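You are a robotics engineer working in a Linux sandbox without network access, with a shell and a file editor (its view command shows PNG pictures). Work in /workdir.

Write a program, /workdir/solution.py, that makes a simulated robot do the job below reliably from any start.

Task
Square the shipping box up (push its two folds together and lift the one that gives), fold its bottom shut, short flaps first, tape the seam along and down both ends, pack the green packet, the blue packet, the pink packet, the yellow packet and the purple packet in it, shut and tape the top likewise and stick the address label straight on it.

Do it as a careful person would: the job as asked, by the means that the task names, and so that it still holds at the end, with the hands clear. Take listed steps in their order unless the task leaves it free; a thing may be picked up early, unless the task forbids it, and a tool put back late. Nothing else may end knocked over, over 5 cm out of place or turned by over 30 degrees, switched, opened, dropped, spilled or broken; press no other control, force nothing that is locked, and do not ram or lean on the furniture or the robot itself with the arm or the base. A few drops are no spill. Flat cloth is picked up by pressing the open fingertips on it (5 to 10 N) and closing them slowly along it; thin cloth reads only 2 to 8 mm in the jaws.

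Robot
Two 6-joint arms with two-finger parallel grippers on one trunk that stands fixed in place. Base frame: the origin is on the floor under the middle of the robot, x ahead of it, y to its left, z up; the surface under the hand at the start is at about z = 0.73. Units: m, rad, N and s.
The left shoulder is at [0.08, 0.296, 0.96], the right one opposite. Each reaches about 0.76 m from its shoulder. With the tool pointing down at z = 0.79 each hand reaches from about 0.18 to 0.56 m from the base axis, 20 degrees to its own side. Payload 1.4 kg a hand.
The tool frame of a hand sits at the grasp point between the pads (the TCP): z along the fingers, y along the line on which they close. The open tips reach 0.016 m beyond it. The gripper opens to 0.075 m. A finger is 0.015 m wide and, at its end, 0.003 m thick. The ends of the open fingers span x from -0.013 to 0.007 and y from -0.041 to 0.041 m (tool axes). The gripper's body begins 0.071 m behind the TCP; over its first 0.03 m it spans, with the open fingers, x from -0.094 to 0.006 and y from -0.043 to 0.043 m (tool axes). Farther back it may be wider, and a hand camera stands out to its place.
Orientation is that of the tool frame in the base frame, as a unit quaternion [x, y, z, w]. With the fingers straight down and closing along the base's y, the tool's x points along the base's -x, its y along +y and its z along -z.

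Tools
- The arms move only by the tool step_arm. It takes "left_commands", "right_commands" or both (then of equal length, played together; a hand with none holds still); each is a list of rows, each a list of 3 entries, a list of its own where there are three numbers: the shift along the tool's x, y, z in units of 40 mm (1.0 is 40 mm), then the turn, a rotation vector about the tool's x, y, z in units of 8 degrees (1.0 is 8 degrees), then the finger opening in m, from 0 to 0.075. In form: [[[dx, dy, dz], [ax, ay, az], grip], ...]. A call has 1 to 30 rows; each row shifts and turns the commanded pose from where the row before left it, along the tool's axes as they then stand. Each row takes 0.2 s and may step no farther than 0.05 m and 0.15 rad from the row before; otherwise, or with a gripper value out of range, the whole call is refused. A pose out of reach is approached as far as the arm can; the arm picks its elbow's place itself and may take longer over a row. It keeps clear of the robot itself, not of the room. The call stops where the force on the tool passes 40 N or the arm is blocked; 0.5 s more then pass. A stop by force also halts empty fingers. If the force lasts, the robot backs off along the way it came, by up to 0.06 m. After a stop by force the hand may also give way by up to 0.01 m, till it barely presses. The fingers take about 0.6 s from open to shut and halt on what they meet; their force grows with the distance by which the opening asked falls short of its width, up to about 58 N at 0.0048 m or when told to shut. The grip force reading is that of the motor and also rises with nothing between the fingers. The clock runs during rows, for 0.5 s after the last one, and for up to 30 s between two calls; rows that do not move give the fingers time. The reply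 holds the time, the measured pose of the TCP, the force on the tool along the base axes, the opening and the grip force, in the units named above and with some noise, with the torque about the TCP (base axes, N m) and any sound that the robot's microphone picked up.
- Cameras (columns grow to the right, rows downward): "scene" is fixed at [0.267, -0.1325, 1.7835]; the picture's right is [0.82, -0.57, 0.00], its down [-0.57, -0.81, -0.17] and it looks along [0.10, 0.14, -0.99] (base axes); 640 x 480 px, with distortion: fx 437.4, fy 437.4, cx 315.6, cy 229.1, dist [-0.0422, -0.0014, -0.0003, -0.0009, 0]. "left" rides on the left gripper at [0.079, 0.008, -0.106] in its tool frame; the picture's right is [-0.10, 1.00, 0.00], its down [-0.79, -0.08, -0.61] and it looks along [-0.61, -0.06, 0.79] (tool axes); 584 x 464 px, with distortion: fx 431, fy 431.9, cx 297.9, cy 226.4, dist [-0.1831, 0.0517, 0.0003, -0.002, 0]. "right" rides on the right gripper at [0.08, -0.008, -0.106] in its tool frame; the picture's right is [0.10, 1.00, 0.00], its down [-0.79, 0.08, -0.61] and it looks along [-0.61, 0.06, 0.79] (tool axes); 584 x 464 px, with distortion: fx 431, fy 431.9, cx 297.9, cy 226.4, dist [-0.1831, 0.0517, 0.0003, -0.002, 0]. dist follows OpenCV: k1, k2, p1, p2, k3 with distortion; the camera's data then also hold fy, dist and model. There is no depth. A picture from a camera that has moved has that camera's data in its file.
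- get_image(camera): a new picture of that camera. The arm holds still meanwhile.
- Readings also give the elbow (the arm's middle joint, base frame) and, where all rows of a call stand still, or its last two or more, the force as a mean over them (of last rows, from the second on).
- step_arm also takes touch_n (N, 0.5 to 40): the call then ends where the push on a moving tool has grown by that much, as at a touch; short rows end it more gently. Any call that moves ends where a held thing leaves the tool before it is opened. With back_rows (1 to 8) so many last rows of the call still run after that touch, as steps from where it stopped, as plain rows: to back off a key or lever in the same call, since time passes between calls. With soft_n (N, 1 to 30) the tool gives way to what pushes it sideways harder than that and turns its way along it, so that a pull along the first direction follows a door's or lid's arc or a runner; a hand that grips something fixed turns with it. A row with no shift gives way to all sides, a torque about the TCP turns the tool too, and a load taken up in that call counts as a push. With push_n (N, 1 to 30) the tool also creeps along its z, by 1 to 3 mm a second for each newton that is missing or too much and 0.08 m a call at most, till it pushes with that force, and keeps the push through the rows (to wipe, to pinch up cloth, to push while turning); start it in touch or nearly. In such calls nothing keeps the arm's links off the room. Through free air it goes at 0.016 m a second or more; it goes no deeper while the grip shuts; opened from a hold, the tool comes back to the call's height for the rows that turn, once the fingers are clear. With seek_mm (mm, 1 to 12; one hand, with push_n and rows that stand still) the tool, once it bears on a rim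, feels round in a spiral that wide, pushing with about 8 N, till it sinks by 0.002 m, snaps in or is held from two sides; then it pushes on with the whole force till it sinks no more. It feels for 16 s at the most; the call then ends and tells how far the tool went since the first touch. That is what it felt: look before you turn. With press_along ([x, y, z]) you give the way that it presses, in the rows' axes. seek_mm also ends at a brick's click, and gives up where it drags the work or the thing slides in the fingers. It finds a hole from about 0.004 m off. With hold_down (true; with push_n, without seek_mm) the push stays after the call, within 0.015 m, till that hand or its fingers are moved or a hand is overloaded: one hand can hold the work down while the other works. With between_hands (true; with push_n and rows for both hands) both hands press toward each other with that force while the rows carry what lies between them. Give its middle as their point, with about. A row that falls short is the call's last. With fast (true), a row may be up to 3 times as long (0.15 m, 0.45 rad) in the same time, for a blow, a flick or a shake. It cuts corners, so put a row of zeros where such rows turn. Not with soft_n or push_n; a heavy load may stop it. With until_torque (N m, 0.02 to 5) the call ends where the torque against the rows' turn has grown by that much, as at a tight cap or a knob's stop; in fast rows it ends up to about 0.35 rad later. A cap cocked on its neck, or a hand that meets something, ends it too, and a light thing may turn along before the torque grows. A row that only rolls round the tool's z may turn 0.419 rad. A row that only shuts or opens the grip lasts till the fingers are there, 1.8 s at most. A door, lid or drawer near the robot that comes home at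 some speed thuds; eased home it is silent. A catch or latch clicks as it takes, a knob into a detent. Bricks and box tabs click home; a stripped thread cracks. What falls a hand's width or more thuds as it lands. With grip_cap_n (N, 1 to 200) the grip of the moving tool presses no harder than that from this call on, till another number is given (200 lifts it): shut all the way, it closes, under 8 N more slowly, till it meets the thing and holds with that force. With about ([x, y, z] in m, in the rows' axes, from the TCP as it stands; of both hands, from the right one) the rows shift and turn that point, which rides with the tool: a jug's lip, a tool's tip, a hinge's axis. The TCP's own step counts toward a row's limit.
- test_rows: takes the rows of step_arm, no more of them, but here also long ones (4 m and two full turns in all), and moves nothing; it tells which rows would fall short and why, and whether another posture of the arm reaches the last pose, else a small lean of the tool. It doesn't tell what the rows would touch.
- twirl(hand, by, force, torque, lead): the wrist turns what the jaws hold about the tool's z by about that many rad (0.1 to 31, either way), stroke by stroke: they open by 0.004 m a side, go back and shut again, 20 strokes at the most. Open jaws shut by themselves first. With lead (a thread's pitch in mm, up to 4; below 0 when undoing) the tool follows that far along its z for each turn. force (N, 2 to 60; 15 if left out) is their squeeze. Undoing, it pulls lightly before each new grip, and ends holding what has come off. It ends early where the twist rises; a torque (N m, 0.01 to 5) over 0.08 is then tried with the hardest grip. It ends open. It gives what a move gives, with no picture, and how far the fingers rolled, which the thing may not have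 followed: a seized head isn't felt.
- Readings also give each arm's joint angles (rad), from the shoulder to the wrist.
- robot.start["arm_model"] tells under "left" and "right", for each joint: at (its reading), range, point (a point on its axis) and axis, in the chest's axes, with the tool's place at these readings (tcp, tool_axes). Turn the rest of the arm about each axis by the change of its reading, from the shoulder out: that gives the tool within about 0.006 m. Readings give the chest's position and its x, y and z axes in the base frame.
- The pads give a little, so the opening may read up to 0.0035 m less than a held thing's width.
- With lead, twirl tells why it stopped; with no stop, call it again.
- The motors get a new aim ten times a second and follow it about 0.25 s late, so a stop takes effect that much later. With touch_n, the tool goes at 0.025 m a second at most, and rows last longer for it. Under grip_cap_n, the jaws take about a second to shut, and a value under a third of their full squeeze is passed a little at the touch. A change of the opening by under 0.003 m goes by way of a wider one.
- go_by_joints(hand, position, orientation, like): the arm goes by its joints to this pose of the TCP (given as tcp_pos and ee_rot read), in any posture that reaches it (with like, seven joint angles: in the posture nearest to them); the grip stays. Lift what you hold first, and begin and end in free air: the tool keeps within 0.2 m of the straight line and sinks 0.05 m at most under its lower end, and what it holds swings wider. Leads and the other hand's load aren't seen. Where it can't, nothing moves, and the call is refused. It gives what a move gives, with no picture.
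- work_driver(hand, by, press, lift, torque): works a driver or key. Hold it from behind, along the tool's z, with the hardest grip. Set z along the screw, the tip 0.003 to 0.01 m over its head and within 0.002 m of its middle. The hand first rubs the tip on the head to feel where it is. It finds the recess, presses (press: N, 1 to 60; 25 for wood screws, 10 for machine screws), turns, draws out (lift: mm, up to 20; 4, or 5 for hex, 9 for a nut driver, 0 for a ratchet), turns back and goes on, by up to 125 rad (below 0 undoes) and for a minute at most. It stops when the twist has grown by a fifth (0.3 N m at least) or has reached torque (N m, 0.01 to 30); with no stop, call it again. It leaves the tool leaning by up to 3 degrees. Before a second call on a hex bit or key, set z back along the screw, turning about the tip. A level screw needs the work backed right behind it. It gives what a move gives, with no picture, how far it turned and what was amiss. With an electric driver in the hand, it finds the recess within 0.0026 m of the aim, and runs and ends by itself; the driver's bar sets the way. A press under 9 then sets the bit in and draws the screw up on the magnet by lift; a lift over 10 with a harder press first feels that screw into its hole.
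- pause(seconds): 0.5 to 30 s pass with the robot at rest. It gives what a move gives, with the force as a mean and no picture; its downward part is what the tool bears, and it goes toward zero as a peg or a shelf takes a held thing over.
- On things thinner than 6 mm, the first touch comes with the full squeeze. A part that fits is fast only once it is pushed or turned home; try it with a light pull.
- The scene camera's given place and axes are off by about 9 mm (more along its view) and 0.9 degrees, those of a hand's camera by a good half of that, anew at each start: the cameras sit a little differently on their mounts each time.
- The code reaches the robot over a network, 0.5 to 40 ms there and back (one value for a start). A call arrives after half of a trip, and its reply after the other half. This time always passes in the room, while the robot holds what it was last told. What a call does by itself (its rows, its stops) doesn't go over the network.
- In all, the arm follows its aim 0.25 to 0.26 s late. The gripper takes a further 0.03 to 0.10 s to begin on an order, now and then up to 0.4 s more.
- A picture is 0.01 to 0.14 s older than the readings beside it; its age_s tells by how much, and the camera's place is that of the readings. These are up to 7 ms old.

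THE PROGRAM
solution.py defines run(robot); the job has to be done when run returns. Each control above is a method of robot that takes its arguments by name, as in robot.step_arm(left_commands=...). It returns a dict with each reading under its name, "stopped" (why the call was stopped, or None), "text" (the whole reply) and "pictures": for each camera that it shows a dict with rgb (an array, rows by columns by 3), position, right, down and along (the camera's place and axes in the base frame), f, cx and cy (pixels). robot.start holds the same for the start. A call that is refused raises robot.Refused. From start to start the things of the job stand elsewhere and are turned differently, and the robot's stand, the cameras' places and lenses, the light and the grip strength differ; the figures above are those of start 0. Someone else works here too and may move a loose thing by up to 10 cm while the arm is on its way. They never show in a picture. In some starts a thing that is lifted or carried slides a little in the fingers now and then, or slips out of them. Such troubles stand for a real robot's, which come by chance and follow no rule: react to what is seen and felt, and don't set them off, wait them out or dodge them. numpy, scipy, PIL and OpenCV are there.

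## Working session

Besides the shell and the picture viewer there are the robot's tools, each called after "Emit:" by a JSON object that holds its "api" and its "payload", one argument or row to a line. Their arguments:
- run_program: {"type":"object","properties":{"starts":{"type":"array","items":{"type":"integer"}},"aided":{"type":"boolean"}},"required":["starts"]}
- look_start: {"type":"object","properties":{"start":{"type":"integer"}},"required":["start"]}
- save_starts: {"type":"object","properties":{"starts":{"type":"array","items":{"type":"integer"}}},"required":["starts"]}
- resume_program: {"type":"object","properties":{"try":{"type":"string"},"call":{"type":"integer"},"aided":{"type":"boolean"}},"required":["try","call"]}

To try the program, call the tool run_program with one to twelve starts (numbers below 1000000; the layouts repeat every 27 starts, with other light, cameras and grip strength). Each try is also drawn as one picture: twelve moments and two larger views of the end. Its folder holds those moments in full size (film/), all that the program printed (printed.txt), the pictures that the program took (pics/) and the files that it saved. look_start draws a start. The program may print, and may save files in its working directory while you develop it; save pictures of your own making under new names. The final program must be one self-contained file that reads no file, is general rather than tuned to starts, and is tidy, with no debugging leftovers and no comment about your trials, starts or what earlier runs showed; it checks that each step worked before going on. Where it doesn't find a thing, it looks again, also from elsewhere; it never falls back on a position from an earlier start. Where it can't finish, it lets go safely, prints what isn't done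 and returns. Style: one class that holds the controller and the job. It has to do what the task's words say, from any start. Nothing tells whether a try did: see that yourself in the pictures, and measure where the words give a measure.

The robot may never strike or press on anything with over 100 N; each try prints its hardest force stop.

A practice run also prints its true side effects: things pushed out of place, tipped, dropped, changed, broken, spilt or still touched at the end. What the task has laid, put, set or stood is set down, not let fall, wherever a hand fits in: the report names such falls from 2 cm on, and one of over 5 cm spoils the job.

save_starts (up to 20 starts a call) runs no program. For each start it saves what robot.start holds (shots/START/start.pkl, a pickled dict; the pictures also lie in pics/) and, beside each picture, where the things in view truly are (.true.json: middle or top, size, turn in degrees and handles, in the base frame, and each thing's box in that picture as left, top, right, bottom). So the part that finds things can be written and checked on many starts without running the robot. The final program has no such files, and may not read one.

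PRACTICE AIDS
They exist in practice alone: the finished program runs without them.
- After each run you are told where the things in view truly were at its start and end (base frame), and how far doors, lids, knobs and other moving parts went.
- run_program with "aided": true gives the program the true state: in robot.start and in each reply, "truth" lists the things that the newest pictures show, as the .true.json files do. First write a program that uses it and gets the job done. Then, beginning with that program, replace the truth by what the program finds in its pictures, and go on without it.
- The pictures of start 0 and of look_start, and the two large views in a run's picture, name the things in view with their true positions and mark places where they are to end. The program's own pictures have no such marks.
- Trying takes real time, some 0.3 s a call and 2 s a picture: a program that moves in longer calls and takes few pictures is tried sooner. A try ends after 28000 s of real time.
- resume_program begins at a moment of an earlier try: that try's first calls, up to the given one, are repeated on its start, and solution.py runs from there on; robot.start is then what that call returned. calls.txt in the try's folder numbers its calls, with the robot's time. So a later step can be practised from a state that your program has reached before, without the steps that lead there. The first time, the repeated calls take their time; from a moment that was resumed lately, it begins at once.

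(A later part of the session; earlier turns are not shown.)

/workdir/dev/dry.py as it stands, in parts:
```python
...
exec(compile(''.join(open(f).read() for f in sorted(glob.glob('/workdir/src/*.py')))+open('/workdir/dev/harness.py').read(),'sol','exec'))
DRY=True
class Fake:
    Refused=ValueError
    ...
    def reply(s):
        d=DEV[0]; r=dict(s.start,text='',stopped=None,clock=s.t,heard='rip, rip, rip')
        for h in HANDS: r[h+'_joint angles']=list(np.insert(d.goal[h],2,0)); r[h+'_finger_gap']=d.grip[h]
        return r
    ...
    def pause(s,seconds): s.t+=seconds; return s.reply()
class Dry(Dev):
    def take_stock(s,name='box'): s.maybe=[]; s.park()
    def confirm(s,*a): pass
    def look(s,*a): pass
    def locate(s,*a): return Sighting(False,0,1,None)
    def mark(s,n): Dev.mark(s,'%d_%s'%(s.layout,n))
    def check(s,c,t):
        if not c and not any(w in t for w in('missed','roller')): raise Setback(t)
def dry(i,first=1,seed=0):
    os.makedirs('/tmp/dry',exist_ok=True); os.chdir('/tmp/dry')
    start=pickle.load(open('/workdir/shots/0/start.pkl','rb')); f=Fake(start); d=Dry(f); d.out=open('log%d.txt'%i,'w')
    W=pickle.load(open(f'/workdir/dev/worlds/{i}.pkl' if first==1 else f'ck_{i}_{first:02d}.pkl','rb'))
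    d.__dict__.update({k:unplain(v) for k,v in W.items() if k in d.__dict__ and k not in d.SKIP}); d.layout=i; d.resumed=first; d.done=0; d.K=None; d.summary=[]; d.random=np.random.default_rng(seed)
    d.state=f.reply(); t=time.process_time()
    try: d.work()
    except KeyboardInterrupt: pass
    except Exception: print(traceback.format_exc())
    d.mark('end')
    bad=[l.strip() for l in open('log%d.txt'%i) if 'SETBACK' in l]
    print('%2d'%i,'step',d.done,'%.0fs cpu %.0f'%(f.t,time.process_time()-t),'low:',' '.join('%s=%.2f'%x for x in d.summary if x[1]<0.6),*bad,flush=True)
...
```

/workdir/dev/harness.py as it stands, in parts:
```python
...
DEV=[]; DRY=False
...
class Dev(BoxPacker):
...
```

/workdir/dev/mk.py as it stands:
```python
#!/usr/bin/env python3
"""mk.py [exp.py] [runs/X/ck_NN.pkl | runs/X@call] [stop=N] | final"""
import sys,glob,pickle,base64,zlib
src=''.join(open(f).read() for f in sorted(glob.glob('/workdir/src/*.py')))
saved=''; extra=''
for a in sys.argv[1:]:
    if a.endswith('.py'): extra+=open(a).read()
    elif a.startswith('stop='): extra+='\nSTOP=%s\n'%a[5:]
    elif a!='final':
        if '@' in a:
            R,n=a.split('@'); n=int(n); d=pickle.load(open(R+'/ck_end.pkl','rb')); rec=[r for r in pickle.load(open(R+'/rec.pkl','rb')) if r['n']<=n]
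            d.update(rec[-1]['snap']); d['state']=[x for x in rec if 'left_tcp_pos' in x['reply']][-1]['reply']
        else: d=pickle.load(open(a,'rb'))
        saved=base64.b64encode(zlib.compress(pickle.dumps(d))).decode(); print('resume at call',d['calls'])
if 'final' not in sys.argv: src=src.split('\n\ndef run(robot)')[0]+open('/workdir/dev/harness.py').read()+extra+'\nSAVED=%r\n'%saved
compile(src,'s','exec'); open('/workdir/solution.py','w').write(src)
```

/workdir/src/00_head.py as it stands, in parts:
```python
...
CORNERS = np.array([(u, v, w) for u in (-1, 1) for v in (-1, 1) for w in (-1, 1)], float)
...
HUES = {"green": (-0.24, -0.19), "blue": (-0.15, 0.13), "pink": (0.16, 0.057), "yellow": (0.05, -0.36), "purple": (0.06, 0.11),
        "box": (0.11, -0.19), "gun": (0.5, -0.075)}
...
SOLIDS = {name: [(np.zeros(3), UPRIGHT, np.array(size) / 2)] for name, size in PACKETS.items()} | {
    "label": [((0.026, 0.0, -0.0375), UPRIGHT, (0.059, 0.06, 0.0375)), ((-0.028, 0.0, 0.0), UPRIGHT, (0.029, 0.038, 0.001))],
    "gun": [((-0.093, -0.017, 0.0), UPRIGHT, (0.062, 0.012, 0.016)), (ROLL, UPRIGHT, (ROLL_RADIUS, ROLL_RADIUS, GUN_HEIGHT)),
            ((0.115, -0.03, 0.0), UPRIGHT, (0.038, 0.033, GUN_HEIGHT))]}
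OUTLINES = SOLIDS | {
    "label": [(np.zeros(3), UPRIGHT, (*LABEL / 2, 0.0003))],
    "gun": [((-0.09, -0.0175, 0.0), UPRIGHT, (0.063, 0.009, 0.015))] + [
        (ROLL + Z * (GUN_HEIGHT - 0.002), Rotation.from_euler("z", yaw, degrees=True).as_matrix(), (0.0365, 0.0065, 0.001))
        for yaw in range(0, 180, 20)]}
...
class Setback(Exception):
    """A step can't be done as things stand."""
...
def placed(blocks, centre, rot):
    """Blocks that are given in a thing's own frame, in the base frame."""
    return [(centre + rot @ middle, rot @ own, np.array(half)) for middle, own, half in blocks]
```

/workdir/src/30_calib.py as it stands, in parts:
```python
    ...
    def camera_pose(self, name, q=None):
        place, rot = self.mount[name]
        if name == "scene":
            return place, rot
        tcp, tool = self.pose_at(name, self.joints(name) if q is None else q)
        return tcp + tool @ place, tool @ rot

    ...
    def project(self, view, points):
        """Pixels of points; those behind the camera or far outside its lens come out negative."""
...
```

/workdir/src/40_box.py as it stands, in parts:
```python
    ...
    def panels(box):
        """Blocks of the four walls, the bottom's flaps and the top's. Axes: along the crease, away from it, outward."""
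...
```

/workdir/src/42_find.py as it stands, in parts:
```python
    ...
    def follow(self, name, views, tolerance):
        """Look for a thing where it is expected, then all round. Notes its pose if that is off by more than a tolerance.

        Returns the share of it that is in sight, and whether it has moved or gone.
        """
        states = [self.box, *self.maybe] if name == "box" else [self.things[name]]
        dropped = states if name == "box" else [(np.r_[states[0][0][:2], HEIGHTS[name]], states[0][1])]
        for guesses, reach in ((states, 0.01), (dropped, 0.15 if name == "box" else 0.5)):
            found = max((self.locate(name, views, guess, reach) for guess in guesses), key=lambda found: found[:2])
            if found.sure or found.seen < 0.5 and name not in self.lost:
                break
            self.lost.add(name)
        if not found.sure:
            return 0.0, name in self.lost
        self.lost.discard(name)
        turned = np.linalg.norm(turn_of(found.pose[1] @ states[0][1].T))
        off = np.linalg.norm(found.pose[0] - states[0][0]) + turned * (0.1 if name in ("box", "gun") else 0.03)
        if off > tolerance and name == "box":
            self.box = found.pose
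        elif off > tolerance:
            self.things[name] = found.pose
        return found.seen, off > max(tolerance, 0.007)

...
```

```bash
cd /workdir && python3 - <<'E'
p='src/42_find.py'; s=open(p).read()
s=s.replace("return found.seen, off > max(tolerance, 0.007)","return found.seen, bool(off > max(tolerance, 0.007))")
open(p,'w').write(s)
p='dev/dry.py'; s=open(p).read()
s=s.replace("""class Dry(Dev):
""","""    def get_image(s,camera):
        d=DEV[0]; v=dict(zip(('place','rot'),d.camera_pose(camera)),name=camera); img=np.full((480,640,3) if camera=='scene' else (464,584,3),150,np.uint8)
        items=[('box',b) for b in d.panels(d.box)]+[(n,b) for n,(c,R) in d.packed.items() for b in placed(SOLIDS[n],d.box.centre+d.box.rot@c,d.box.rot@R)]
        items+=[(n,b) for n,p in d.things.items() if n not in d.holding.values() and n not in GONE for b in placed(OUTLINES[n],*(MOVED.get(n) or p))]
        faces=[]
        for n,(c,R,h) in items:
            col=np.array([240,240,240.]) if n=='label' else 130*np.exp(1.5*np.array([HUES[n][0],0,HUES[n][1]]))
            for ax in range(3):
                for sg in(1,-1):
                    P=c+(CORNERS[CORNERS[:,ax]==sg]*h)@R.T
                    if sg*R[:,ax]@(v['place']-P[0])>0: faces.append((P[:,2].max()+(n=='label')*0.002,P,col*(0.8+0.2*abs(R[2,ax]))))
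        for _,P,col in sorted(faces,key=lambda f:f[0]):
            px=d.project(v,P)
            if (px!=-99).all(): cv2.fillConvexPoly(img,cv2.convexHull((px*8).astype(np.int32)),np.clip(col,0,255).tolist(),cv2.LINE_AA,3)
        return dict(pictures={camera:dict(rgb=img)},text='')
MOVED={}; GONE=set()
class Seeing(Dev):
    def mark(s,n): Dev.mark(s,'%d_%s'%(s.layout,n))
    def check(s,c,t):
        if not c and not any(w in t for w in('missed','roller','feeder')): raise Setback(t)
class Dry(Dev):
""")
s=s.replace("d=Dry(f); d.out","d=(Seeing if SEE else Dry)(f); d.out")
s=s.replace("    d.state=f.reply(); t=time","    d.grey={n:np.float32([0,0,np.log(155)]) for n in d.lens}\n    d.state=f.reply(); t=time")
s=s.replace("DRY=True\n","DRY=True; SEE='see=1' in sys.argv\n")
open(p,'w').write(s)
E
cat /tmp/dry0.txt /tmp/dry1.txt; tail -3 /tmp/dry/log2.txt /tmp/dry/log3.txt | cut -c1-200; cp -r /tmp/dry/log9.txt /tmp/log9.old; timeout 500 python3 dev/dry.py 9 see=1; grep -E "see|STEP" /tmp/dry/log9.txt | cut -c1-150 | head -120
```

```text
 0 step 13 616s cpu 118 low: 
 1 step 13 626s cpu 127 low: 
 9 step 7 320s cpu 133 low:  #165 SETBACK there is no way into the box for the yellow packet fetch < pack
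#0 STEP 1 squaring the box t=0 cpu=0
#1     see box 1 0.01 SURE merit 2.89 seen 1.00 off [-1. -1.  0.] 
#4     see gun 2 0.01 SURE merit 2.86 seen 0.53 off [ 0. -0.  0.] 
#4     see box 1 0.01 SURE merit 2.80 seen 1.00 off [-1. -1.  0.] 
#16     see box 1 0.01 SURE merit 2.82 seen 0.48 off [-1. -1.  0.] 
#16     see purple 1 0.01 no merit 0.00 seen 0.00 off [-21.   9.   0.] 
#21     see box 1 0.01 SURE merit 2.93 seen 0.52 off [ 1. -1.  0.] 
#24     see box 1 0.01 SURE merit 2.86 seen 1.00 off [-1. -1.  0.] 
#27     see box 1 0.01 SURE merit 2.85 seen 1.00 off [-1.  1.  0.] 
#27     see purple 1 0.01 no merit 0.00 seen 0.00 off [ 6. 24.  0.] 
#37     see box 1 0.01 SURE merit 2.94 seen 0.98 off [ 0. -6. -0.] 
#37     see box 1 0.01 no merit 1.62 seen 0.83 off [-15.  51.   0.] 
#37     see box 1 0.01 no merit 1.73 seen 0.83 off [-7. 34.  2.] 
#37     see box 1 0.01 SURE merit 2.30 seen 0.91 off [-1.  7. 17.] 
#37     see box 1 0.01 SURE merit 2.42 seen 0.98 off [-1. 15.  2.] 
#37     see box 1 0.01 SURE merit 2.75 seen 0.96 off [ -0. -35.   5.] 
#37     see purple 1 0.01 no merit 0.00 seen 0.00 off [33.  6.  0.] 
#37     see gun 1 0.01 no merit 0.36 seen 0.08 off [3. 6. 0.] 
#40     see box 1 0.01 SURE merit 2.97 seen 0.98 off [-0. -0. -0.] 
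#40     see gun 1 0.01 no merit 0.00 seen 0.00 off [18. -3.  0.] 
#44     see box 1 0.01 SURE merit 2.84 seen 0.95 off [-0. -1.  0.] 
#44     see box 1 0.01 no merit 0.47 seen 0.96 off [-26.   2.   0.] 
#44     see purple 1 0.01 no merit 0.00 seen 0.00 off [-27.  15.   0.] 
#44     see label 1 0.01 no merit 0.00 seen 0.00 off [ -3. -21.   0.] 
#44     see gun 1 0.01 no merit 0.00 seen 0.00 off [27. 12.  0.] 
#44 STEP 2 sealing the bottom t=82 cpu=19
#45     see box 1 0.01 SURE merit 2.86 seen 0.95 off [-0. -1.  0.] 
#45     see purple 1 0.01 no merit 0.00 seen 0.00 off [  0. -27.   0.] 
#45     see label 1 0.01 no merit 0.00 seen 0.00 off [ -3. -21.   0.] 
#45     see gun 1 0.01 no merit 0.00 seen 0.00 off [-3. 12.  0.] 
#48     see box 1 0.01 SURE merit 2.86 seen 0.99 off [-0. -1.  0.] 
#48     see purple 1 0.01 no merit 0.00 seen 0.00 off [  3. -18.   0.] 
#48     see label 1 0.01 no merit 0.00 seen 0.00 off [ -6. -18.   0.] 
#53     see box 1 0.01 SURE merit 2.93 seen 0.58 off [-0. -1.  1.] 
#53     see pink 1 0.01 no merit 0.00 seen 0.00 off [-21. -18.   0.] 
#53     see yellow 1 0.01 no merit 0.00 seen 0.00 off [-30. -12.   0.] 
#53     see purple 1 0.01 no merit 0.00 seen 0.00 off [  0. -18.   0.] 
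#53     see label 1 0.01 no merit 0.00 seen 0.00 off [-27.   9.   0.] 
#59     see box 1 0.01 SURE merit 2.87 seen 0.81 off [-1. -0.  1.] 
#59     see box 1 0.01 no merit 0.41 seen 0.81 off [  3. -32.   1.] 
#59     see box 1 0.01 SURE merit 2.38 seen 0.77 off [  5. -34.   1.] 
#59     see purple 1 0.01 no merit 0.00 seen 0.00 off [-21.  21.   0.] 
#62     see box 1 0.01 SURE merit 2.66 seen 1.00 off [-1. -1.  0.] 
#62     see yellow 1 0.01 no merit 0.00 seen 0.00 off [ 6. 15.  0.] 
#69     see gun 2 0.01 SURE merit 2.82 seen 0.61 off [ 1. -1.  0.] 
#69     see box 1 0.01 SURE merit 2.81 seen 0.45 off [-2.  0.  0.] 
#69     see purple 1 0.01 no merit 0.00 seen 0.00 off [18. 21.  0.] 
#91 STEP 3 turning the box over t=191 cpu=59
#92     see box 1 0.01 SURE merit 2.70 seen 0.94 off [-2.  0.  0.] 
#92     see label 1 0.01 no merit 0.00 seen 0.00 off [-27.  -9.   0.] 
#95     see box 1 0.01 SURE merit 2.71 seen 0.99 off [-2. -0.  0.] 
#95     see purple 1 0.01 no merit 0.00 seen 0.00 off [12. 33.  0.] 
#95     see label 1 0.01 no merit 0.00 seen 0.00 off [-3.  6.  0.] 
#99     see box 1 0.01 SURE merit 2.76 seen 0.99 off [-1.  0. -0.] 
#99     see box 1 0.01 no merit 0.58 seen 0.95 off [-16.  44.   0.] 
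#99     see yellow 1 0.01 no merit 0.00 seen 0.00 off [-18.  -6.   0.] 
#99     see label 1 0.01 no merit 0.00 seen 0.00 off [21.  9.  0.] 
#99     see gun 1 0.01 no merit 1.94 seen 0.16 off [3. 6. 0.] 
#102     see box 1 0.01 SURE merit 2.82 seen 0.98 off [-1. -1.  0.] 
#102     see purple 1 0.01 no merit 0.00 seen 0.00 off [12. 24.  0.] 
#102     see label 1 0.01 no merit 0.00 seen 0.00 off [-9. 33.  0.] 
#106     see box 1 0.01 SURE merit 2.90 seen 0.99 off [-1. -1.  0.] 
#106     see box 1 0.01 no merit 1.71 seen 0.97 off [  7. -47.   0.] 
#106     see yellow 1 0.01 no merit 0.00 seen 0.00 off [-9.  6.  0.] 
#106     see label 1 0.01 no merit 0.00 seen 0.00 off [ -3. -27.   0.] 
#106 STEP 4 packing the green packet t=228 cpu=76
#107     see box 1 0.01 SURE merit 2.91 seen 0.99 off [-1. -1.  0.] 
#107     see yellow 1 0.01 no merit 0.00 seen 0.00 off [  6. -21.   0.] 
#107     see label 1 0.01 no merit 0.00 seen 0.00 off [-15.  18.   0.] 
#109     see box 1 0.01 SURE merit 2.93 seen 0.71 off [-1. -2.  0.] 
#109     see green 1 0.01 no merit 0.00 seen 0.00 off [ -6. -30.   0.] 
#109     see yellow 1 0.01 no merit 0.00 seen 0.00 off [-24.  -9.   0.] 
#109     see label 1 0.01 no merit 0.00 seen 0.00 off [ -3. -12.   0.] 
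#115     see box 1 0.01 SURE merit 2.65 seen 0.42 off [ 1. -1.  0.] 
#115     see box 1 0.01 no merit 0.59 seen 0.56 off [-12. -32.   0.] 
#115     see box 1 0.01 SURE merit 2.32 seen 0.48 off [-13. -10.   0.] 
#115     see yellow 1 0.01 no merit 0.00 seen 0.00 off [ 6. -6.  0.] 
#115     see label 1 0.01 no merit 0.00 seen 0.00 off [-15. -18.   0.] 
#118     see box 1 0.01 SURE merit 2.72 seen 1.00 off [-0. -0.  0.] 
#118     see box 1 0.01 no merit 0.71 seen 1.00 off [-32. -14.   0.] 
#118     see box 1 0.01 SURE merit 2.45 seen 1.00 off [-13. -10.   0.] 
#121     see green 2 0.01 SURE merit 2.90 seen 1.00 off [ 0. -0.  0.] 
#121     see box 1 0.01 SURE merit 2.71 seen 1.00 off [-0. -0.  0.] 
#132     see green 1 0.01 no merit 0.34 seen 0.07 off [-12.   1.   0.] 
#132     see box 1 0.01 no merit 2.41 seen 0.19 off [-0. -1.  0.] 
#134     see box 1 0.01 SURE merit 2.60 seen 1.00 off [-0. -0.  0.] 
#134 STEP 5 packing the blue packet t=271 cpu=105
#135     see box 1 0.01 SURE merit 2.60 seen 1.00 off [-0. -0.  0.] 
#138     see blue 2 0.01 SURE merit 2.89 seen 1.00 off [-0. -0.  0.] 
#138     see box 1 0.01 SURE merit 2.62 seen 0.82 off [ 0. -1.  0.] 
#147     see blue 1 0.01 no merit 0.91 seen 0.18 off [27. -3.  0.] 
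#147     see box 1 0.01 SURE merit 2.61 seen 0.32 off [1. 1. 0.] 
#149     see box 1 0.01 SURE merit 2.47 seen 1.00 off [-0. -0.  0.] 
#149 STEP 6 packing the pink packet t=296 cpu=119
#150     see box 1 0.01 SURE merit 2.47 seen 1.00 off [-0. -0.  0.] 
#153     see pink 2 0.01 SURE merit 2.95 seen 0.60 off [ 1. -0.  0.] 
#153     see box 1 0.01 SURE merit 2.57 seen 0.39 off [-1. -1.  0.] 
#162     see pink 1 0.01 no merit 0.00 seen 0.00 off [-24.   6.   0.] 
#162     see box 1 0.01 SURE merit 2.51 seen 0.27 off [1. 1. 0.] 
#164     see box 1 0.01 SURE merit 2.42 seen 1.00 off [-0. -0.  0.] 
#164 STEP 7 packing the yellow packet t=320 cpu=128
#165     see box 1 0.01 SURE merit 2.41 seen 1.00 off [-0. -0.  0.] tail: option used in invalid context -- 3
```

```bash
cd /workdir; ps aux | grep dry.py | head; cat /tmp/dry0.txt /tmp/dry1.txt; for i in 2 3; do tail -n 4 /tmp/dry/log$i.txt | cut -c1-200; done;  grep -v "see " /tmp/dry/log9.txt | tail -n 14
```

```text
agent     3797  0.0  0.0   4320  2652 ?        S    13:42   0:00 grep dry.py
 0 step 13 616s cpu 118 low: 
 2 step 13 641s cpu 160 low: 
 4 step 13 647s cpu 124 low: 
 1 step 13 626s cpu 127 low: 
 3 step 13 622s cpu 154 low: 
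 5 step 13 634s cpu 144 low: 
 7 step 1 0s cpu 3 low:  #0 SETBACK there is no place for the gun stow_gun < lay_out < square < stand_on_top
#211 APPROACH stick_label box right 1.00 [40.]
#233 STEP 11 putting the gun back t=623 cpu=160
#233 APPROACH take_gun gun left 1.00 [20.]
#244 STEP 12 clearing the hands t=641 cpu=160
#207 APPROACH stick_label box right 1.00 [40.]
#229 STEP 11 putting the gun back t=604 cpu=154
#229 APPROACH take_gun gun left 1.00 [20.]
#240 STEP 12 clearing the hands t=622 cpu=154
#0 STEP 1 squaring the box t=0 cpu=0
#0 APPROACH take_gun gun left 1.00 [ 20.     0.48   0.   -30.  ]
#10 APPROACH slide_flat box left 1.00 [-0.03 -0.04 15.    0.    0.  ] right 1.00 [-0.03 -0.28 15.   20.    0.  ]
#18 APPROACH open_box box left 1.50  right 1.50 
#31 SPOT roll_box 0.98 [ 0.38  0.15 90.  ] room 3.56 {'right': 1.0, 'left': 0.98} 0.3s
#31 APPROACH roll_box box right 1.00 [ 0.  0. 20.] left 0.98 [103.32 -42.   -42.  ]
```

```bash
cd /workdir && python3 dev/mk.py stop=4
```

```text
(no output)
```

Emit:
{"api": "run_program", "payload": {
  "starts": [9,0,14,17,22],
  "aided": true
}}

```text
start 9: the program ran to its end; ended at 523 s after 194 calls; force stops 0; side effects: none; picture: runs/054_start9/film.png
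truly, at the start (base frame, m): shipping box middle [0.415, 0.185, 0.732], turned -90.0 degrees; green packet middle [0.61, 0.27, 0.746], turned -87.0 degrees; shipping box inside top [0.37, 0.185, 0.818], turned -90.0 degrees; blue packet middle [0.61, 0.15, 0.745], turned -92.0 degrees; pink packet middle [0.654, 0.033, 0.742], turned -7.0 degrees; yellow packet middle [0.651, -0.132, 0.744], turned -78.0 degrees; purple packet middle [0.391, -0.2, 0.742], turned 75.0 degrees; address label middle [0.48, -0.2, 0.805], turned -90.0 degrees; shipping box back bottom flap middle [0.321, 0.015, 0.742], turned to 0.0 degrees (shut 90.0, open 0.0); shipping box back wall middle [0.415, 0.015, 0.742], turned to 178.0 degrees (shut 90.0, open 0.0); shipping box left bottom flap middle [0.325, 0.22, 0.739], turned to 0.0 degrees (shut 90.0, open 0.0); shipping box back top flap middle [0.509, 0.015, 0.742], turned to 0.0 degrees (shut 90.0, open 0.0); label feeder middle [0.506, -0.2, 0.767], turned -90.0 degrees; shipping box front bottom flap middle [0.321, 0.185, 0.732], turned to 0.0 degrees (shut 90.0, open 0.0); shipping box left wall middle [0.415, 0.22, 0.739], turned to 2.0 degrees (shut 90.0, open 0.0); shipping box left top flap middle [0.505, 0.22, 0.739], turned to 0.0 degrees (shut 90.0, open 0.0)
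truly, at the end (base frame, m): shipping box middle [0.353, 0.183, 0.782], turned 22.0 degrees; green packet middle [0.61, 0.27, 0.746], turned -87.0 degrees; shipping box inside top [0.385, 0.102, 0.738], turned 22.0 degrees; blue packet middle [0.61, 0.15, 0.745], turned -92.0 degrees; pink packet middle [0.654, 0.033, 0.742], turned -7.0 degrees; yellow packet middle [0.651, -0.132, 0.744], turned -78.0 degrees; purple packet middle [0.391, -0.2, 0.742], turned 75.0 degrees; address label middle [0.48, -0.2, 0.805], turned -90.0 degrees; shipping box back wall middle [0.419, 0.022, 0.782], turned to 90.5 degrees (shut 90.0, open 0.0); shipping box back top flap middle [0.419, 0.023, 0.876], turned to 0.8 degrees (shut 90.0, open 0.0); shipping box front top flap middle [0.353, 0.182, 0.876], turned to 0.6 degrees (shut 90.0, open 0.0); shipping box back bottom flap middle [0.403, 0.062, 0.732], turned to 90.2 degrees (shut 90.0, open 0.0); shipping box front bottom flap middle [0.369, 0.143, 0.732], turned to 90.2 degrees (shut 90.0, open 0.0); shipping box right bottom flap middle [0.459, 0.132, 0.736], turned to 89.9 degrees (shut 90.0, open 0.0); shipping box left bottom flap middle [0.313, 0.073, 0.736], turned to 89.9 degrees (shut 90.0, open 0.0); shipping box right wall middle [0.499, 0.148, 0.782], turned to 89.5 degrees (shut 90.0, open 0.0)
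truly, parts that move: shipping box back bottom flap turns from 90 (shut) to 0 (open) degrees: 0 at the start, -1.5 to 90.3 on the way, 90.2 at the end; shipping box back wall turns from 90 (shut) to 0 (open) degrees: 178 at the start, 45 to 178 on the way, 90.5 at the end; shipping box left bottom flap turns from 90 (shut) to 0 (open) degrees: 0 at the start, 0 to 150.2 on the way, 89.9 at the end; shipping box back top flap turns from 90 (shut) to 0 (open) degrees: 0 at the start, 0 to 1 on the way, 0.8 at the end; shipping box front bottom flap turns from 90 (shut) to 0 (open) degrees: 0 at the start, -1.4 to 90.3 on the way, 90.2 at the end; shipping box left wall turns from 90 (shut) to 0 (open) degrees: 2 at the start, 2 to 135 on the way, 89.5 at the end; shipping box left top flap turns from 90 (shut) to 0 (open) degrees: 0 at the start, 0 to 0 on the way, -0 at the end; shipping box front top flap turns from 90 (shut) to 0 (open) degrees: 0 at the start, -0.4 to 1.3 on the way, 0.6 at the end
squaring the box: not where it was: gun
sealing the bottom: the tape has a gap

start 0: the program ran to its end; ended at 350 s after 188 calls; force stops 0; side effects: none; picture: runs/054_start0/film.png
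truly, at the start (base frame, m): shipping box middle [0.424, 0.229, 0.732], turned -87.0 degrees; green packet middle [0.629, 0.3, 0.746], turned 128.0 degrees; shipping box inside top [0.38, 0.227, 0.818], turned -87.0 degrees; blue packet middle [0.65, 0.19, 0.745], turned -1.0 degrees; pink packet middle [0.623, 0.09, 0.742], turned -56.0 degrees; yellow packet middle [0.648, -0.028, 0.744], turned 73.0 degrees; purple packet middle [0.332, -0.142, 0.742], turned -152.0 degrees; address label middle [0.465, -0.124, 0.805], turned -85.0 degrees; shipping box left bottom flap middle [0.333, 0.26, 0.739], turned to 0.0 degrees (shut 90.0, open 0.0); red rag middle [0.505, -0.588, 0.747]; shipping box front bottom flap middle [0.331, 0.224, 0.732], turned to 0.0 degrees (shut 90.0, open 0.0); shipping box left wall middle [0.423, 0.264, 0.739], turned to 2.0 degrees (shut 90.0, open 0.0); shipping box back bottom flap middle [0.339, 0.055, 0.742], turned to 0.0 degrees (shut 90.0, open 0.0); shipping box left top flap middle [0.512, 0.269, 0.739], turned to 0.0 degrees (shut 90.0, open 0.0); shipping box front top flap middle [0.518, 0.234, 0.732], turned to 0.0 degrees (shut 90.0, open 0.0); shipping box back wall middle [0.433, 0.059, 0.742], turned to 178.0 degrees (shut 90.0, open 0.0)
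truly, at the end (base frame, m): shipping box middle [0.387, 0.291, 0.732], turned -97.0 degrees; green packet middle [0.629, 0.3, 0.746], turned 128.0 degrees; shipping box inside top [0.343, 0.297, 0.818], turned -97.0 degrees; blue packet middle [0.65, 0.19, 0.745], turned -1.0 degrees; pink packet middle [0.623, 0.09, 0.742], turned -56.0 degrees; yellow packet middle [0.648, -0.028, 0.744], turned 73.0 degrees; purple packet middle [0.332, -0.142, 0.742], turned -152.0 degrees; address label middle [0.465, -0.124, 0.805], turned -85.0 degrees; shipping box left bottom flap middle [0.302, 0.337, 0.738], turned to 0.2 degrees (shut 90.0, open 0.0); shipping box front bottom flap middle [0.294, 0.303, 0.732], turned to 0.0 degrees (shut 90.0, open 0.0); shipping box left wall middle [0.392, 0.326, 0.739], turned to 2.0 degrees (shut 90.0, open 0.0); tub's lid middle [0.04, 0.698, 1.048], turned 90.0 degrees; small tub middle [0.04, 0.698, 1.0], turned 90.0 degrees; shipping box left top flap middle [0.481, 0.314, 0.738], turned to 0.2 degrees (shut 90.0, open 0.0); shipping box front top flap middle [0.48, 0.279, 0.732], turned to 0.0 degrees (shut 90.0, open 0.0); shipping box back bottom flap middle [0.273, 0.134, 0.742], turned to 0.1 degrees (shut 90.0, open 0.0)
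truly, parts that move: shipping box left bottom flap turns from 90 (shut) to 0 (open) degrees: 0 at the start, 0 to 0.2 on the way, 0.2 at the end; shipping box front bottom flap turns from 90 (shut) to 0 (open) degrees: 0 at the start, 0 to 0.1 on the way, 0 at the end; shipping box left wall turns from 90 (shut) to 0 (open) degrees: 2 at the start, 2 to 17.3 on the way, 2 at the end; shipping box back bottom flap turns from 90 (shut) to 0 (open) degrees: 0 at the start, 0 to 0.1 on the way, 0.1 at the end; shipping box left top flap turns from 90 (shut) to 0 (open) degrees: 0 at the start, 0 to 0.2 on the way, 0.2 at the end; shipping box front top flap turns from 90 (shut) to 0 (open) degrees: 0 at the start, 0 to 0.1 on the way, 0 at the end; shipping box back wall turns from 90 (shut) to 0 (open) degrees: 178 at the start, 162.7 to 178 on the way, 178 at the end; shipping box back top flap turns from 90 (shut) to 0 (open) degrees: 0 at the start, 0 to 0.2 on the way, 0.2 at the end
squaring the box: not where it was: gun
squaring the box: there is no room to get at the box
squaring the box: not where it was: gun
squaring the box: stopped in row 9 (right hand): the arm was blocked; the commanded pose is now the measured one
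squaring the box: stopped in row 9 (right hand): the arm was blocked; the commanded pose is now the measured one
putting the gun back: not where it was: gun
putting the gun back: not where it was: gun
putting the gun back: not where it was: gun
putting the gun back: there is no room to get at the gun
putting the gun back: not where it was: gun
Not done: squaring the box, sealing the bottom, turning the box over, packing the green packet, packing the blue packet, packing the pink packet, packing the yellow packet, packing the purple packet, sealing the top, sticking the label, putting the gun back

start 14: the program ran to its end; ended at 554 s after 214 calls; force stops 0; side effects: none; picture: runs/054_start14/film.png
truly, at the start (base frame, m): shipping box middle [0.354, 0.183, 0.732], turned -72.0 degrees; green packet middle [0.623, 0.262, 0.746], turned -87.0 degrees; shipping box inside top [0.311, 0.169, 0.818], turned -72.0 degrees; blue packet middle [0.589, 0.13, 0.745], turned -75.0 degrees; pink packet middle [0.64, -0.029, 0.742], turned 82.0 degrees; yellow packet middle [0.651, -0.133, 0.744], turned 69.0 degrees; purple packet middle [0.366, -0.186, 0.742], turned -109.0 degrees; address label middle [0.49, -0.17, 0.805], turned -102.0 degrees; shipping box left wall middle [0.343, 0.217, 0.739], turned to 2.0 degrees (shut 90.0, open 0.0); shipping box left bottom flap middle [0.257, 0.189, 0.739], turned to 0.0 degrees (shut 90.0, open 0.0); shipping box front bottom flap middle [0.264, 0.154, 0.732], turned to 0.0 degrees (shut 90.0, open 0.0); shipping box left top flap middle [0.428, 0.244, 0.739], turned to 0.0 degrees (shut 90.0, open 0.0); shipping box front top flap middle [0.443, 0.212, 0.732], turned to 0.0 degrees (shut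 90.0, open 0.0); shipping box back wall middle [0.406, 0.022, 0.742], turned to 178.0 degrees (shut 90.0, open 0.0); shipping box back bottom flap middle [0.317, -0.007, 0.742], turned to 0.0 degrees (shut 90.0, open 0.0); shipping box back top flap middle [0.495, 0.05, 0.742], turned to 0.0 degrees (shut 90.0, open 0.0)
truly, at the end (base frame, m): shipping box middle [0.339, 0.181, 0.866], turned -149.0 degrees; green packet middle [0.623, 0.262, 0.746], turned -87.0 degrees; shipping box inside top [0.384, 0.107, 0.911], turned -149.0 degrees; blue packet middle [0.589, 0.13, 0.745], turned -75.0 degrees; pink packet middle [0.64, -0.029, 0.742], turned 82.0 degrees; yellow packet middle [0.651, -0.133, 0.744], turned 69.0 degrees; purple packet middle [0.366, -0.186, 0.742], turned -109.0 degrees; address label middle [0.49, -0.17, 0.805], turned -102.0 degrees; shipping box front bottom flap middle [0.362, 0.144, 0.917], turned to 90.3 degrees (shut 90.0, open 0.0); shipping box left bottom flap middle [0.451, 0.148, 0.911], turned to 92.4 degrees (shut 90.0, open 0.0); shipping box right bottom flap middle [0.317, 0.065, 0.913], turned to 90.0 degrees (shut 90.0, open 0.0); shipping box left wall middle [0.488, 0.17, 0.866], turned to 89.6 degrees (shut 90.0, open 0.0); shipping box back bottom flap middle [0.406, 0.069, 0.917], turned to 90.3 degrees (shut 90.0, open 0.0); shipping box right wall middle [0.28, 0.043, 0.866], turned to 89.6 degrees (shut 90.0, open 0.0)
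truly, parts that move: shipping box left wall turns from 90 (shut) to 0 (open) degrees: 2 at the start, 2 to 135 on the way, 89.6 at the end; shipping box left bottom flap turns from 90 (shut) to 0 (open) degrees: 0 at the start, 0 to 152.5 on the way, 92.4 at the end; shipping box front bottom flap turns from 90 (shut) to 0 (open) degrees: 0 at the start, -1.4 to 90.3 on the way, 90.3 at the end; shipping box left top flap turns from 90 (shut) to 0 (open) degrees: 0 at the start, 0 to 0 on the way, 0 at the end; shipping box front top flap turns from 90 (shut) to 0 (open) degrees: 0 at the start, 0 to 1 on the way, 0.3 at the end; shipping box back wall turns from 90 (shut) to 0 (open) degrees: 178 at the start, 45 to 178 on the way, 90.4 at the end; shipping box back bottom flap turns from 90 (shut) to 0 (open) degrees: 0 at the start, -1.5 to 90.3 on the way, 90.3 at the end; shipping box back top flap turns from 90 (shut) to 0 (open) degrees: 0 at the start, -0.3 to 1.4 on the way, 1.4 at the end
squaring the box: not where it was: gun
sealing the bottom: stopped in row 27 (left hand): the held thing left the tool; the commanded pose is now the measured one
sealing the bottom: there is no room to get at the gun
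sealing the bottom: there is no room to get at the gun
sealing the bottom: there is no room to get at the gun
sealing the bottom: there is no room to get at the gun
putting the gun back: there is no room to get at the gun
putting the gun back: there is no room to get at the gun
putting the gun back: there is no room to get at the gun
putting the gun back: there is no room to get at the gun
putting the gun back: there is no room to get at the gun

start 17: the program ran to its end; ended at 326 s after 140 calls; force stops 0; side effects: none; picture: runs/054_start17/film.png
truly, at the start (base frame, m): shipping box middle [0.467, 0.214, 0.732], turned -103.0 degrees; green packet middle [0.677, 0.261, 0.746], turned 17.0 degrees; shipping box inside top [0.424, 0.224, 0.818], turned -103.0 degrees; blue packet middle [0.694, 0.149, 0.745], turned -117.0 degrees; pink packet middle [0.646, 0.041, 0.742], turned -80.0 degrees; yellow packet middle [0.668, -0.068, 0.744], turned -148.0 degrees; purple packet middle [0.394, -0.186, 0.742], turned 33.0 degrees; address label middle [0.507, -0.175, 0.805], turned -81.0 degrees; shipping box left bottom flap middle [0.387, 0.268, 0.739], turned to 0.0 degrees (shut 90.0, open 0.0); shipping box front bottom flap middle [0.376, 0.234, 0.732], turned to 0.0 degrees (shut 90.0, open 0.0); shipping box left wall middle [0.475, 0.248, 0.739], turned to 2.0 degrees (shut 90.0, open 0.0); shipping box back bottom flap middle [0.338, 0.069, 0.742], turned to 0.0 degrees (shut 90.0, open 0.0); red rag middle [0.555, -0.638, 0.747]; shipping box right bottom flap middle [0.335, 0.034, 0.735], turned to -0.0 degrees (shut 90.0, open 0.0); shipping box back wall middle [0.43, 0.048, 0.742], turned to 178.0 degrees (shut 90.0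, open 0.0); shipping box left top flap middle [0.563, 0.229, 0.739], turned to 0.0 degrees (shut 90.0, open 0.0)
truly, at the end (base frame, m): shipping box middle [0.406, 0.165, 0.732], turned -94.0 degrees; green packet middle [0.677, 0.261, 0.746], turned 17.0 degrees; blue packet middle [0.694, 0.149, 0.745], turned -117.0 degrees; pink packet middle [0.646, 0.041, 0.742], turned -80.0 degrees; yellow packet middle [0.668, -0.068, 0.744], turned -148.0 degrees; purple packet middle [0.394, -0.186, 0.742], turned 33.0 degrees; address label middle [0.507, -0.175, 0.805], turned -81.0 degrees; shipping box left bottom flap middle [0.324, 0.295, 0.819], turned to 0.0 degrees (shut 90.0, open 0.0); shipping box back bottom flap middle [0.313, 0.176, 0.905], turned to 0.0 degrees (shut 90.0, open 0.0); shipping box left wall middle [0.414, 0.289, 0.819], turned to 91.8 degrees (shut 90.0, open 0.0); shipping box back wall middle [0.406, 0.17, 0.905], turned to 88.2 degrees (shut 90.0, open 0.0); small tub middle [0.09, 0.648, 1.0], turned 90.0 degrees; shipping box left top flap middle [0.504, 0.283, 0.819], turned to -0.0 degrees (shut 90.0, open 0.0); shipping box back top flap middle [0.5, 0.164, 0.905], turned to 0.0 degrees (shut 90.0, open 0.0); shipping box front bottom flap middle [0.312, 0.171, 0.732], turned to 0.0 degrees (shut 90.0, open 0.0); shipping box right bottom flap middle [0.309, 0.052, 0.819], turned to -0.0 degrees (shut 90.0, open 0.0)
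truly, parts that move: shipping box left bottom flap turns from 90 (shut) to 0 (open) degrees: 0 at the start, 0 to 0 on the way, 0 at the end; shipping box front bottom flap turns from 90 (shut) to 0 (open) degrees: 0 at the start, 0 to 0.1 on the way, 0 at the end; shipping box left wall turns from 90 (shut) to 0 (open) degrees: 2 at the start, 2 to 135 on the way, 91.8 at the end; shipping box back bottom flap turns from 90 (shut) to 0 (open) degrees: 0 at the start, 0 to 0 on the way, 0 at the end; shipping box right bottom flap turns from 90 (shut) to 0 (open) degrees: -0 at the start, -0 to -0 on the way, -0 at the end; shipping box back wall turns from 90 (shut) to 0 (open) degrees: 178 at the start, 45 to 178 on the way, 88.2 at the end; shipping box left top flap turns from 90 (shut) to 0 (open) degrees: 0 at the start, 0 to 0 on the way, -0 at the end; shipping box front top flap turns from 90 (shut) to 0 (open) degrees: 0 at the start, 0 to 0 on the way, 0 at the end
squaring the box: not where it was: gun
squaring the box: not where it was: gun
squaring the box: not where it was: gun
squaring the box: not where it was: gun
squaring the box: not where it was: gun
Not done: squaring the box, sealing the bottom, turning the box over, packing the green packet, packing the blue packet, packing the pink packet, packing the yellow packet, packing the purple packet, sealing the top, sticking the label

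start 22: the program ran to its end; ended at 543 s after 190 calls; force stops 0; side effects: none; picture: runs/054_start22/film.png
truly, at the start (base frame, m): shipping box middle [0.411, 0.156, 0.732], turned -83.0 degrees; green packet middle [0.679, 0.279, 0.746], turned -82.0 degrees; shipping box inside top [0.367, 0.151, 0.818], turned -83.0 degrees; blue packet middle [0.686, 0.167, 0.745], turned -100.0 degrees; pink packet middle [0.671, 0.071, 0.742], turned -2.0 degrees; yellow packet middle [0.703, -0.078, 0.744], turned 161.0 degrees; purple packet middle [0.421, -0.203, 0.742], turned -27.0 degrees; address label middle [0.523, -0.191, 0.805], turned -96.0 degrees; shipping box left bottom flap middle [0.318, 0.18, 0.739], turned to 0.0 degrees (shut 90.0, open 0.0); shipping box front bottom flap middle [0.318, 0.145, 0.732], turned to 0.0 degrees (shut 90.0, open 0.0); shipping box left wall middle [0.407, 0.191, 0.739], turned to 2.0 degrees (shut 90.0, open 0.0); red rag middle [0.555, -0.638, 0.747]; shipping box back bottom flap middle [0.339, -0.024, 0.742], turned to 0.0 degrees (shut 90.0, open 0.0); shipping box left top flap middle [0.496, 0.202, 0.739], turned to 0.0 degrees (shut 90.0, open 0.0); shipping box back wall middle [0.432, -0.012, 0.742], turned to 178.0 degrees (shut 90.0, open 0.0); shipping box front top flap middle [0.505, 0.168, 0.732], turned to 0.0 degrees (shut 90.0, open 0.0)
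truly, at the end (base frame, m): shipping box middle [0.341, 0.19, 0.782], turned 21.0 degrees; green packet middle [0.679, 0.279, 0.746], turned -82.0 degrees; shipping box inside top [0.373, 0.109, 0.738], turned 21.0 degrees; blue packet middle [0.686, 0.167, 0.745], turned -100.0 degrees; pink packet middle [0.671, 0.071, 0.742], turned -2.0 degrees; yellow packet middle [0.703, -0.078, 0.744], turned 161.0 degrees; purple packet middle [0.421, -0.203, 0.742], turned -27.0 degrees; address label middle [0.523, -0.191, 0.805], turned -96.0 degrees; shipping box back wall middle [0.406, 0.029, 0.782], turned to 90.7 degrees (shut 90.0, open 0.0); shipping box back top flap middle [0.406, 0.03, 0.876], turned to 1.3 degrees (shut 90.0, open 0.0); shipping box front top flap middle [0.341, 0.19, 0.876], turned to -0.5 degrees (shut 90.0, open 0.0); shipping box back bottom flap middle [0.39, 0.069, 0.732], turned to 90.1 degrees (shut 90.0, open 0.0); shipping box front bottom flap middle [0.357, 0.15, 0.732], turned to 90.2 degrees (shut 90.0, open 0.0); shipping box right bottom flap middle [0.447, 0.138, 0.736], turned to 89.9 degrees (shut 90.0, open 0.0); shipping box left bottom flap middle [0.3, 0.081, 0.736], turned to 89.9 degrees (shut 90.0, open 0.0); shipping box right wall middle [0.487, 0.154, 0.782], turned to 89.3 degrees (shut 90.0, open 0.0)
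truly, parts that move: shipping box left bottom flap turns from 90 (shut) to 0 (open) degrees: 0 at the start, 0 to 149.4 on the way, 89.9 at the end; shipping box front bottom flap turns from 90 (shut) to 0 (open) degrees: 0 at the start, -0.5 to 90.3 on the way, 90.2 at the end; shipping box left wall turns from 90 (shut) to 0 (open) degrees: 2 at the start, 2 to 135 on the way, 89.3 at the end; shipping box back bottom flap turns from 90 (shut) to 0 (open) degrees: 0 at the start, 0 to 90.3 on the way, 90.1 at the end; shipping box left top flap turns from 90 (shut) to 0 (open) degrees: 0 at the start, 0 to 0 on the way, -0 at the end; shipping box back wall turns from 90 (shut) to 0 (open) degrees: 178 at the start, 45 to 178 on the way, 90.7 at the end; shipping box front top flap turns from 90 (shut) to 0 (open) degrees: 0 at the start, -0.6 to 0.9 on the way, -0.5 at the end; shipping box back top flap turns from 90 (shut) to 0 (open) degrees: 0 at the start, 0 to 2.1 on the way, 1.3 at the end
sealing the bottom: the tape doesn't take
```

```bash
cd /workdir; cat /tmp/dry0.txt /tmp/dry1.txt | sort -n | cut -c1-220; cat > dev/lg.sh <<'E'
#!/bin/bash
# lg.sh run start from to [grep -v pattern]
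awk -v a=$3 -v b=$4 '{n=substr($1,2)+0; if(n>=a&&n<=b)print}' /workdir/runs/$1_start$2/log.txt | grep -v "seen 0.0" | grep -vE "${5:-@@}" | sed -E 's/\[ +/[/g; s/\. / /g; s/\.\]/]/g; s/ +/ /g; s/0\.([0-9]{2,3})/.\1/g' | cut -c1-${W:-210}
E
chmod +x dev/lg.sh; dev/lg.sh 054 17 41 140 "travel|see (label|purple|pink|yellow|green|blue)" | grep -E "see gun|APPR|SETB|gun slip|take_gun|lay_gun" | head -50
```

```text
 0 step 13 616s cpu 118 low: 
 1 step 13 626s cpu 127 low: 
 2 step 13 641s cpu 160 low: 
 3 step 13 622s cpu 154 low: 
 4 step 13 647s cpu 124 low: 
 5 step 13 634s cpu 144 low: 
 6 step 13 611s cpu 109 low: 
 7 step 1 0s cpu 3 low:  #0 SETBACK there is no place for the gun stow_gun < lay_out < square < stand_on_top
 8 step 13 615s cpu 126 low: 
 9 step 13 643s cpu 109 low: 
10 step 3 251s cpu 81 low:  #90 SETBACK no free way for the left arm find_way < travel < approach < approach < roll_box < turn_over
11 step 13 646s cpu 136 low: 
12 step 13 627s cpu 112 low: 
13 step 13 619s cpu 121 low: take_label=0.28
14 step 13 637s cpu 129 low: 
15 step 13 626s cpu 130 low: 
#41 APPROACH take_gun gun left 1.00 [20 .48 0 -30 ]
#44 see gun 2 .01 SURE merit 2.11 seen .71 off [-1 -0 0] err [-1 -0 -0] 0
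#45 take_gun 80.4 |l [.522 .416 .753] e[-1 -3 -1] 0.5d F[-0 0 -1] g49.9/0 
#46 take_gun 82.4 |l [.522 .417 .753] e[-1 -1 -1] 0.4d F[-0 0 -0] g21.7/57 
#47 take_gun 84.2 |l [.522 .415 .802] e[0 -3 -1] 0.8d F[0 0 1] g21.7/57 
#47 T box [.436 .137 .737] d[0 1 1] rot[-0 -0 -0] skew 2 0 0 0 0 gun slip [0 2 -2]
#49 lay_gun 87.9 |l [.421 .63 .772] e[2 2 7] 1.0d F[0 0 -3] g21.7/57 
#49 T box [.436 .137 .735] d[1 1 -1] rot[1 -0 -0] skew 2 0 0 0 0 gun slip [1 3 -6]
#50 lay_gun 89.2 |l [.427 .63 .765] e[9 1 14] 3.0d F[-1 1 -6] g21.7/57 
#50 T box [.436 .137 .735] d[1 1 -1] rot[1 -0 -0] skew 2 0 0 0 0 gun slip [1 3 -6]
#51 lay_gun 90.2 |l [.426 .629 .757] e[6 -0 5] 2.9d F[-1 1 -3] g21.7/57 
#52 lay_gun 91.7 |l [.421 .631 .754] e[2 1 2] 1.5d F[-1 -0 -2] g49.7/0 
#53 lay_gun 93.2 |l [.421 .626 .819] e[2 -4 -3] 1.2d F[-1 0 1] g49.7/0 
#53 APPROACH slide_flat box left 1.00 [-.03 -.04 15 0 0 ] right 1.00 [-.03 -.28 15 20 0 ]
#64 APPROACH open_box box left 1.50 right 1.46 
#80 APPROACH roll_box box right 1.00 [0 0 20] left 1.00 [102.6 -35.17 -40.3 ]
#83 SETBACK not where it was: gun confirm < approach < approach < roll_box < stand_on_top
#89 see gun 1 .01 SURE merit 2.56 seen 1.00 off [1 -6 0] 
#89 APPROACH roll_box box right 1.00 [0 0 20] left 1.00 [103.91 -33.51 -42 ]
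#92 see gun 1 .01 SURE merit 2.66 seen .43 off [-3 4 0] 
#92 SETBACK not where it was: gun confirm < approach < approach < roll_box < stand_on_top
#98 APPROACH roll_box box right 1.00 [0 0 20] left 1.00 [104.67 -3.46 -42 ]
#101 SETBACK not where it was: gun confirm < approach < approach < roll_box < stand_on_top
#107 APPROACH roll_box box right 1.00 [0 0 20] left 1.00 [103.62 -33.42 -4.51]
#110 SETBACK not where it was: gun confirm < approach < approach < roll_box < stand_on_top
#116 APPROACH roll_box box right 1.00 [0 0 20] left 1.00 [103.97 -33.46 -42 ]
#119 see gun 1 .01 SURE merit 2.67 seen .42 off [1 5 0] 
#119 SETBACK not where it was: gun confirm < approach < approach < roll_box < stand_on_top
#125 see gun 1 .01 SURE merit 2.56 seen 1.00 off [-2 -5 0] 
#125 APPROACH take_gun gun left 1.00 [20]
#128 see gun 2 .01 SURE merit 2.48 seen .96 off [1 2 0] err [1 -0 -0] 1
#129 take_gun 309.2 |l [.427 .628 .752] e[-1 0 -2] 0.5d F[-0 -0 0] g49.9/0 
#130 take_gun 311.1 |l [.426 .627 .75 ] e[-1 -0 -4] 0.4d F[-1 -0 1] g22.2/57 
#131 take_gun 312.7 |l [.427 .629 .798] e[-0 -1 -2] 0.4d F[-0 0 1] g22.2/58 
#131 T box [.392 .173 .819] d[2 2 0] rot[0 -0 -0] skew 92 0 -0 0 0 gun slip [-3 2 -3]
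#133 lay_gun 316.3 |l [.52 .416 .761] e[-2 -2 -1] 0.4d F[0 0 -1] g22.2/57 
#133 T box [.392 .173 .819] d[2 3 0] rot[0 0 -0] skew 92 0 -0 0 0 gun slip [-2 2 -0]
#134 lay_gun 317.8 |l [.522 .416 .749] e[0 -2 1] 0.2d F[0 0 -1] g22.2/57 
#134 T box [.392 .173 .819] d[2 3 0] rot[0 0 -0] skew 92 0 -0 0 0 gun slip [-3 2 1]
#135 lay_gun 318.7 |l [.522 .418 .749] e[-1 -1 -0] 0.2d F[0 0 -1] g22.2/57 
#136 lay_gun 320.2 |l [.522 .418 .749] e[-1 -1 -0] 0.2d F[0 0 -1] g49.7/0 
#137 lay_gun 321.8 |l [.522 .417 .816] e[-1 -1 -3] 0.5d F[-0 0 2] g49.7/0 
#138 see gun 1 .01 SURE merit 2.24 seen .58 off [-4 5 0] err [-1 2 -0] 2
```

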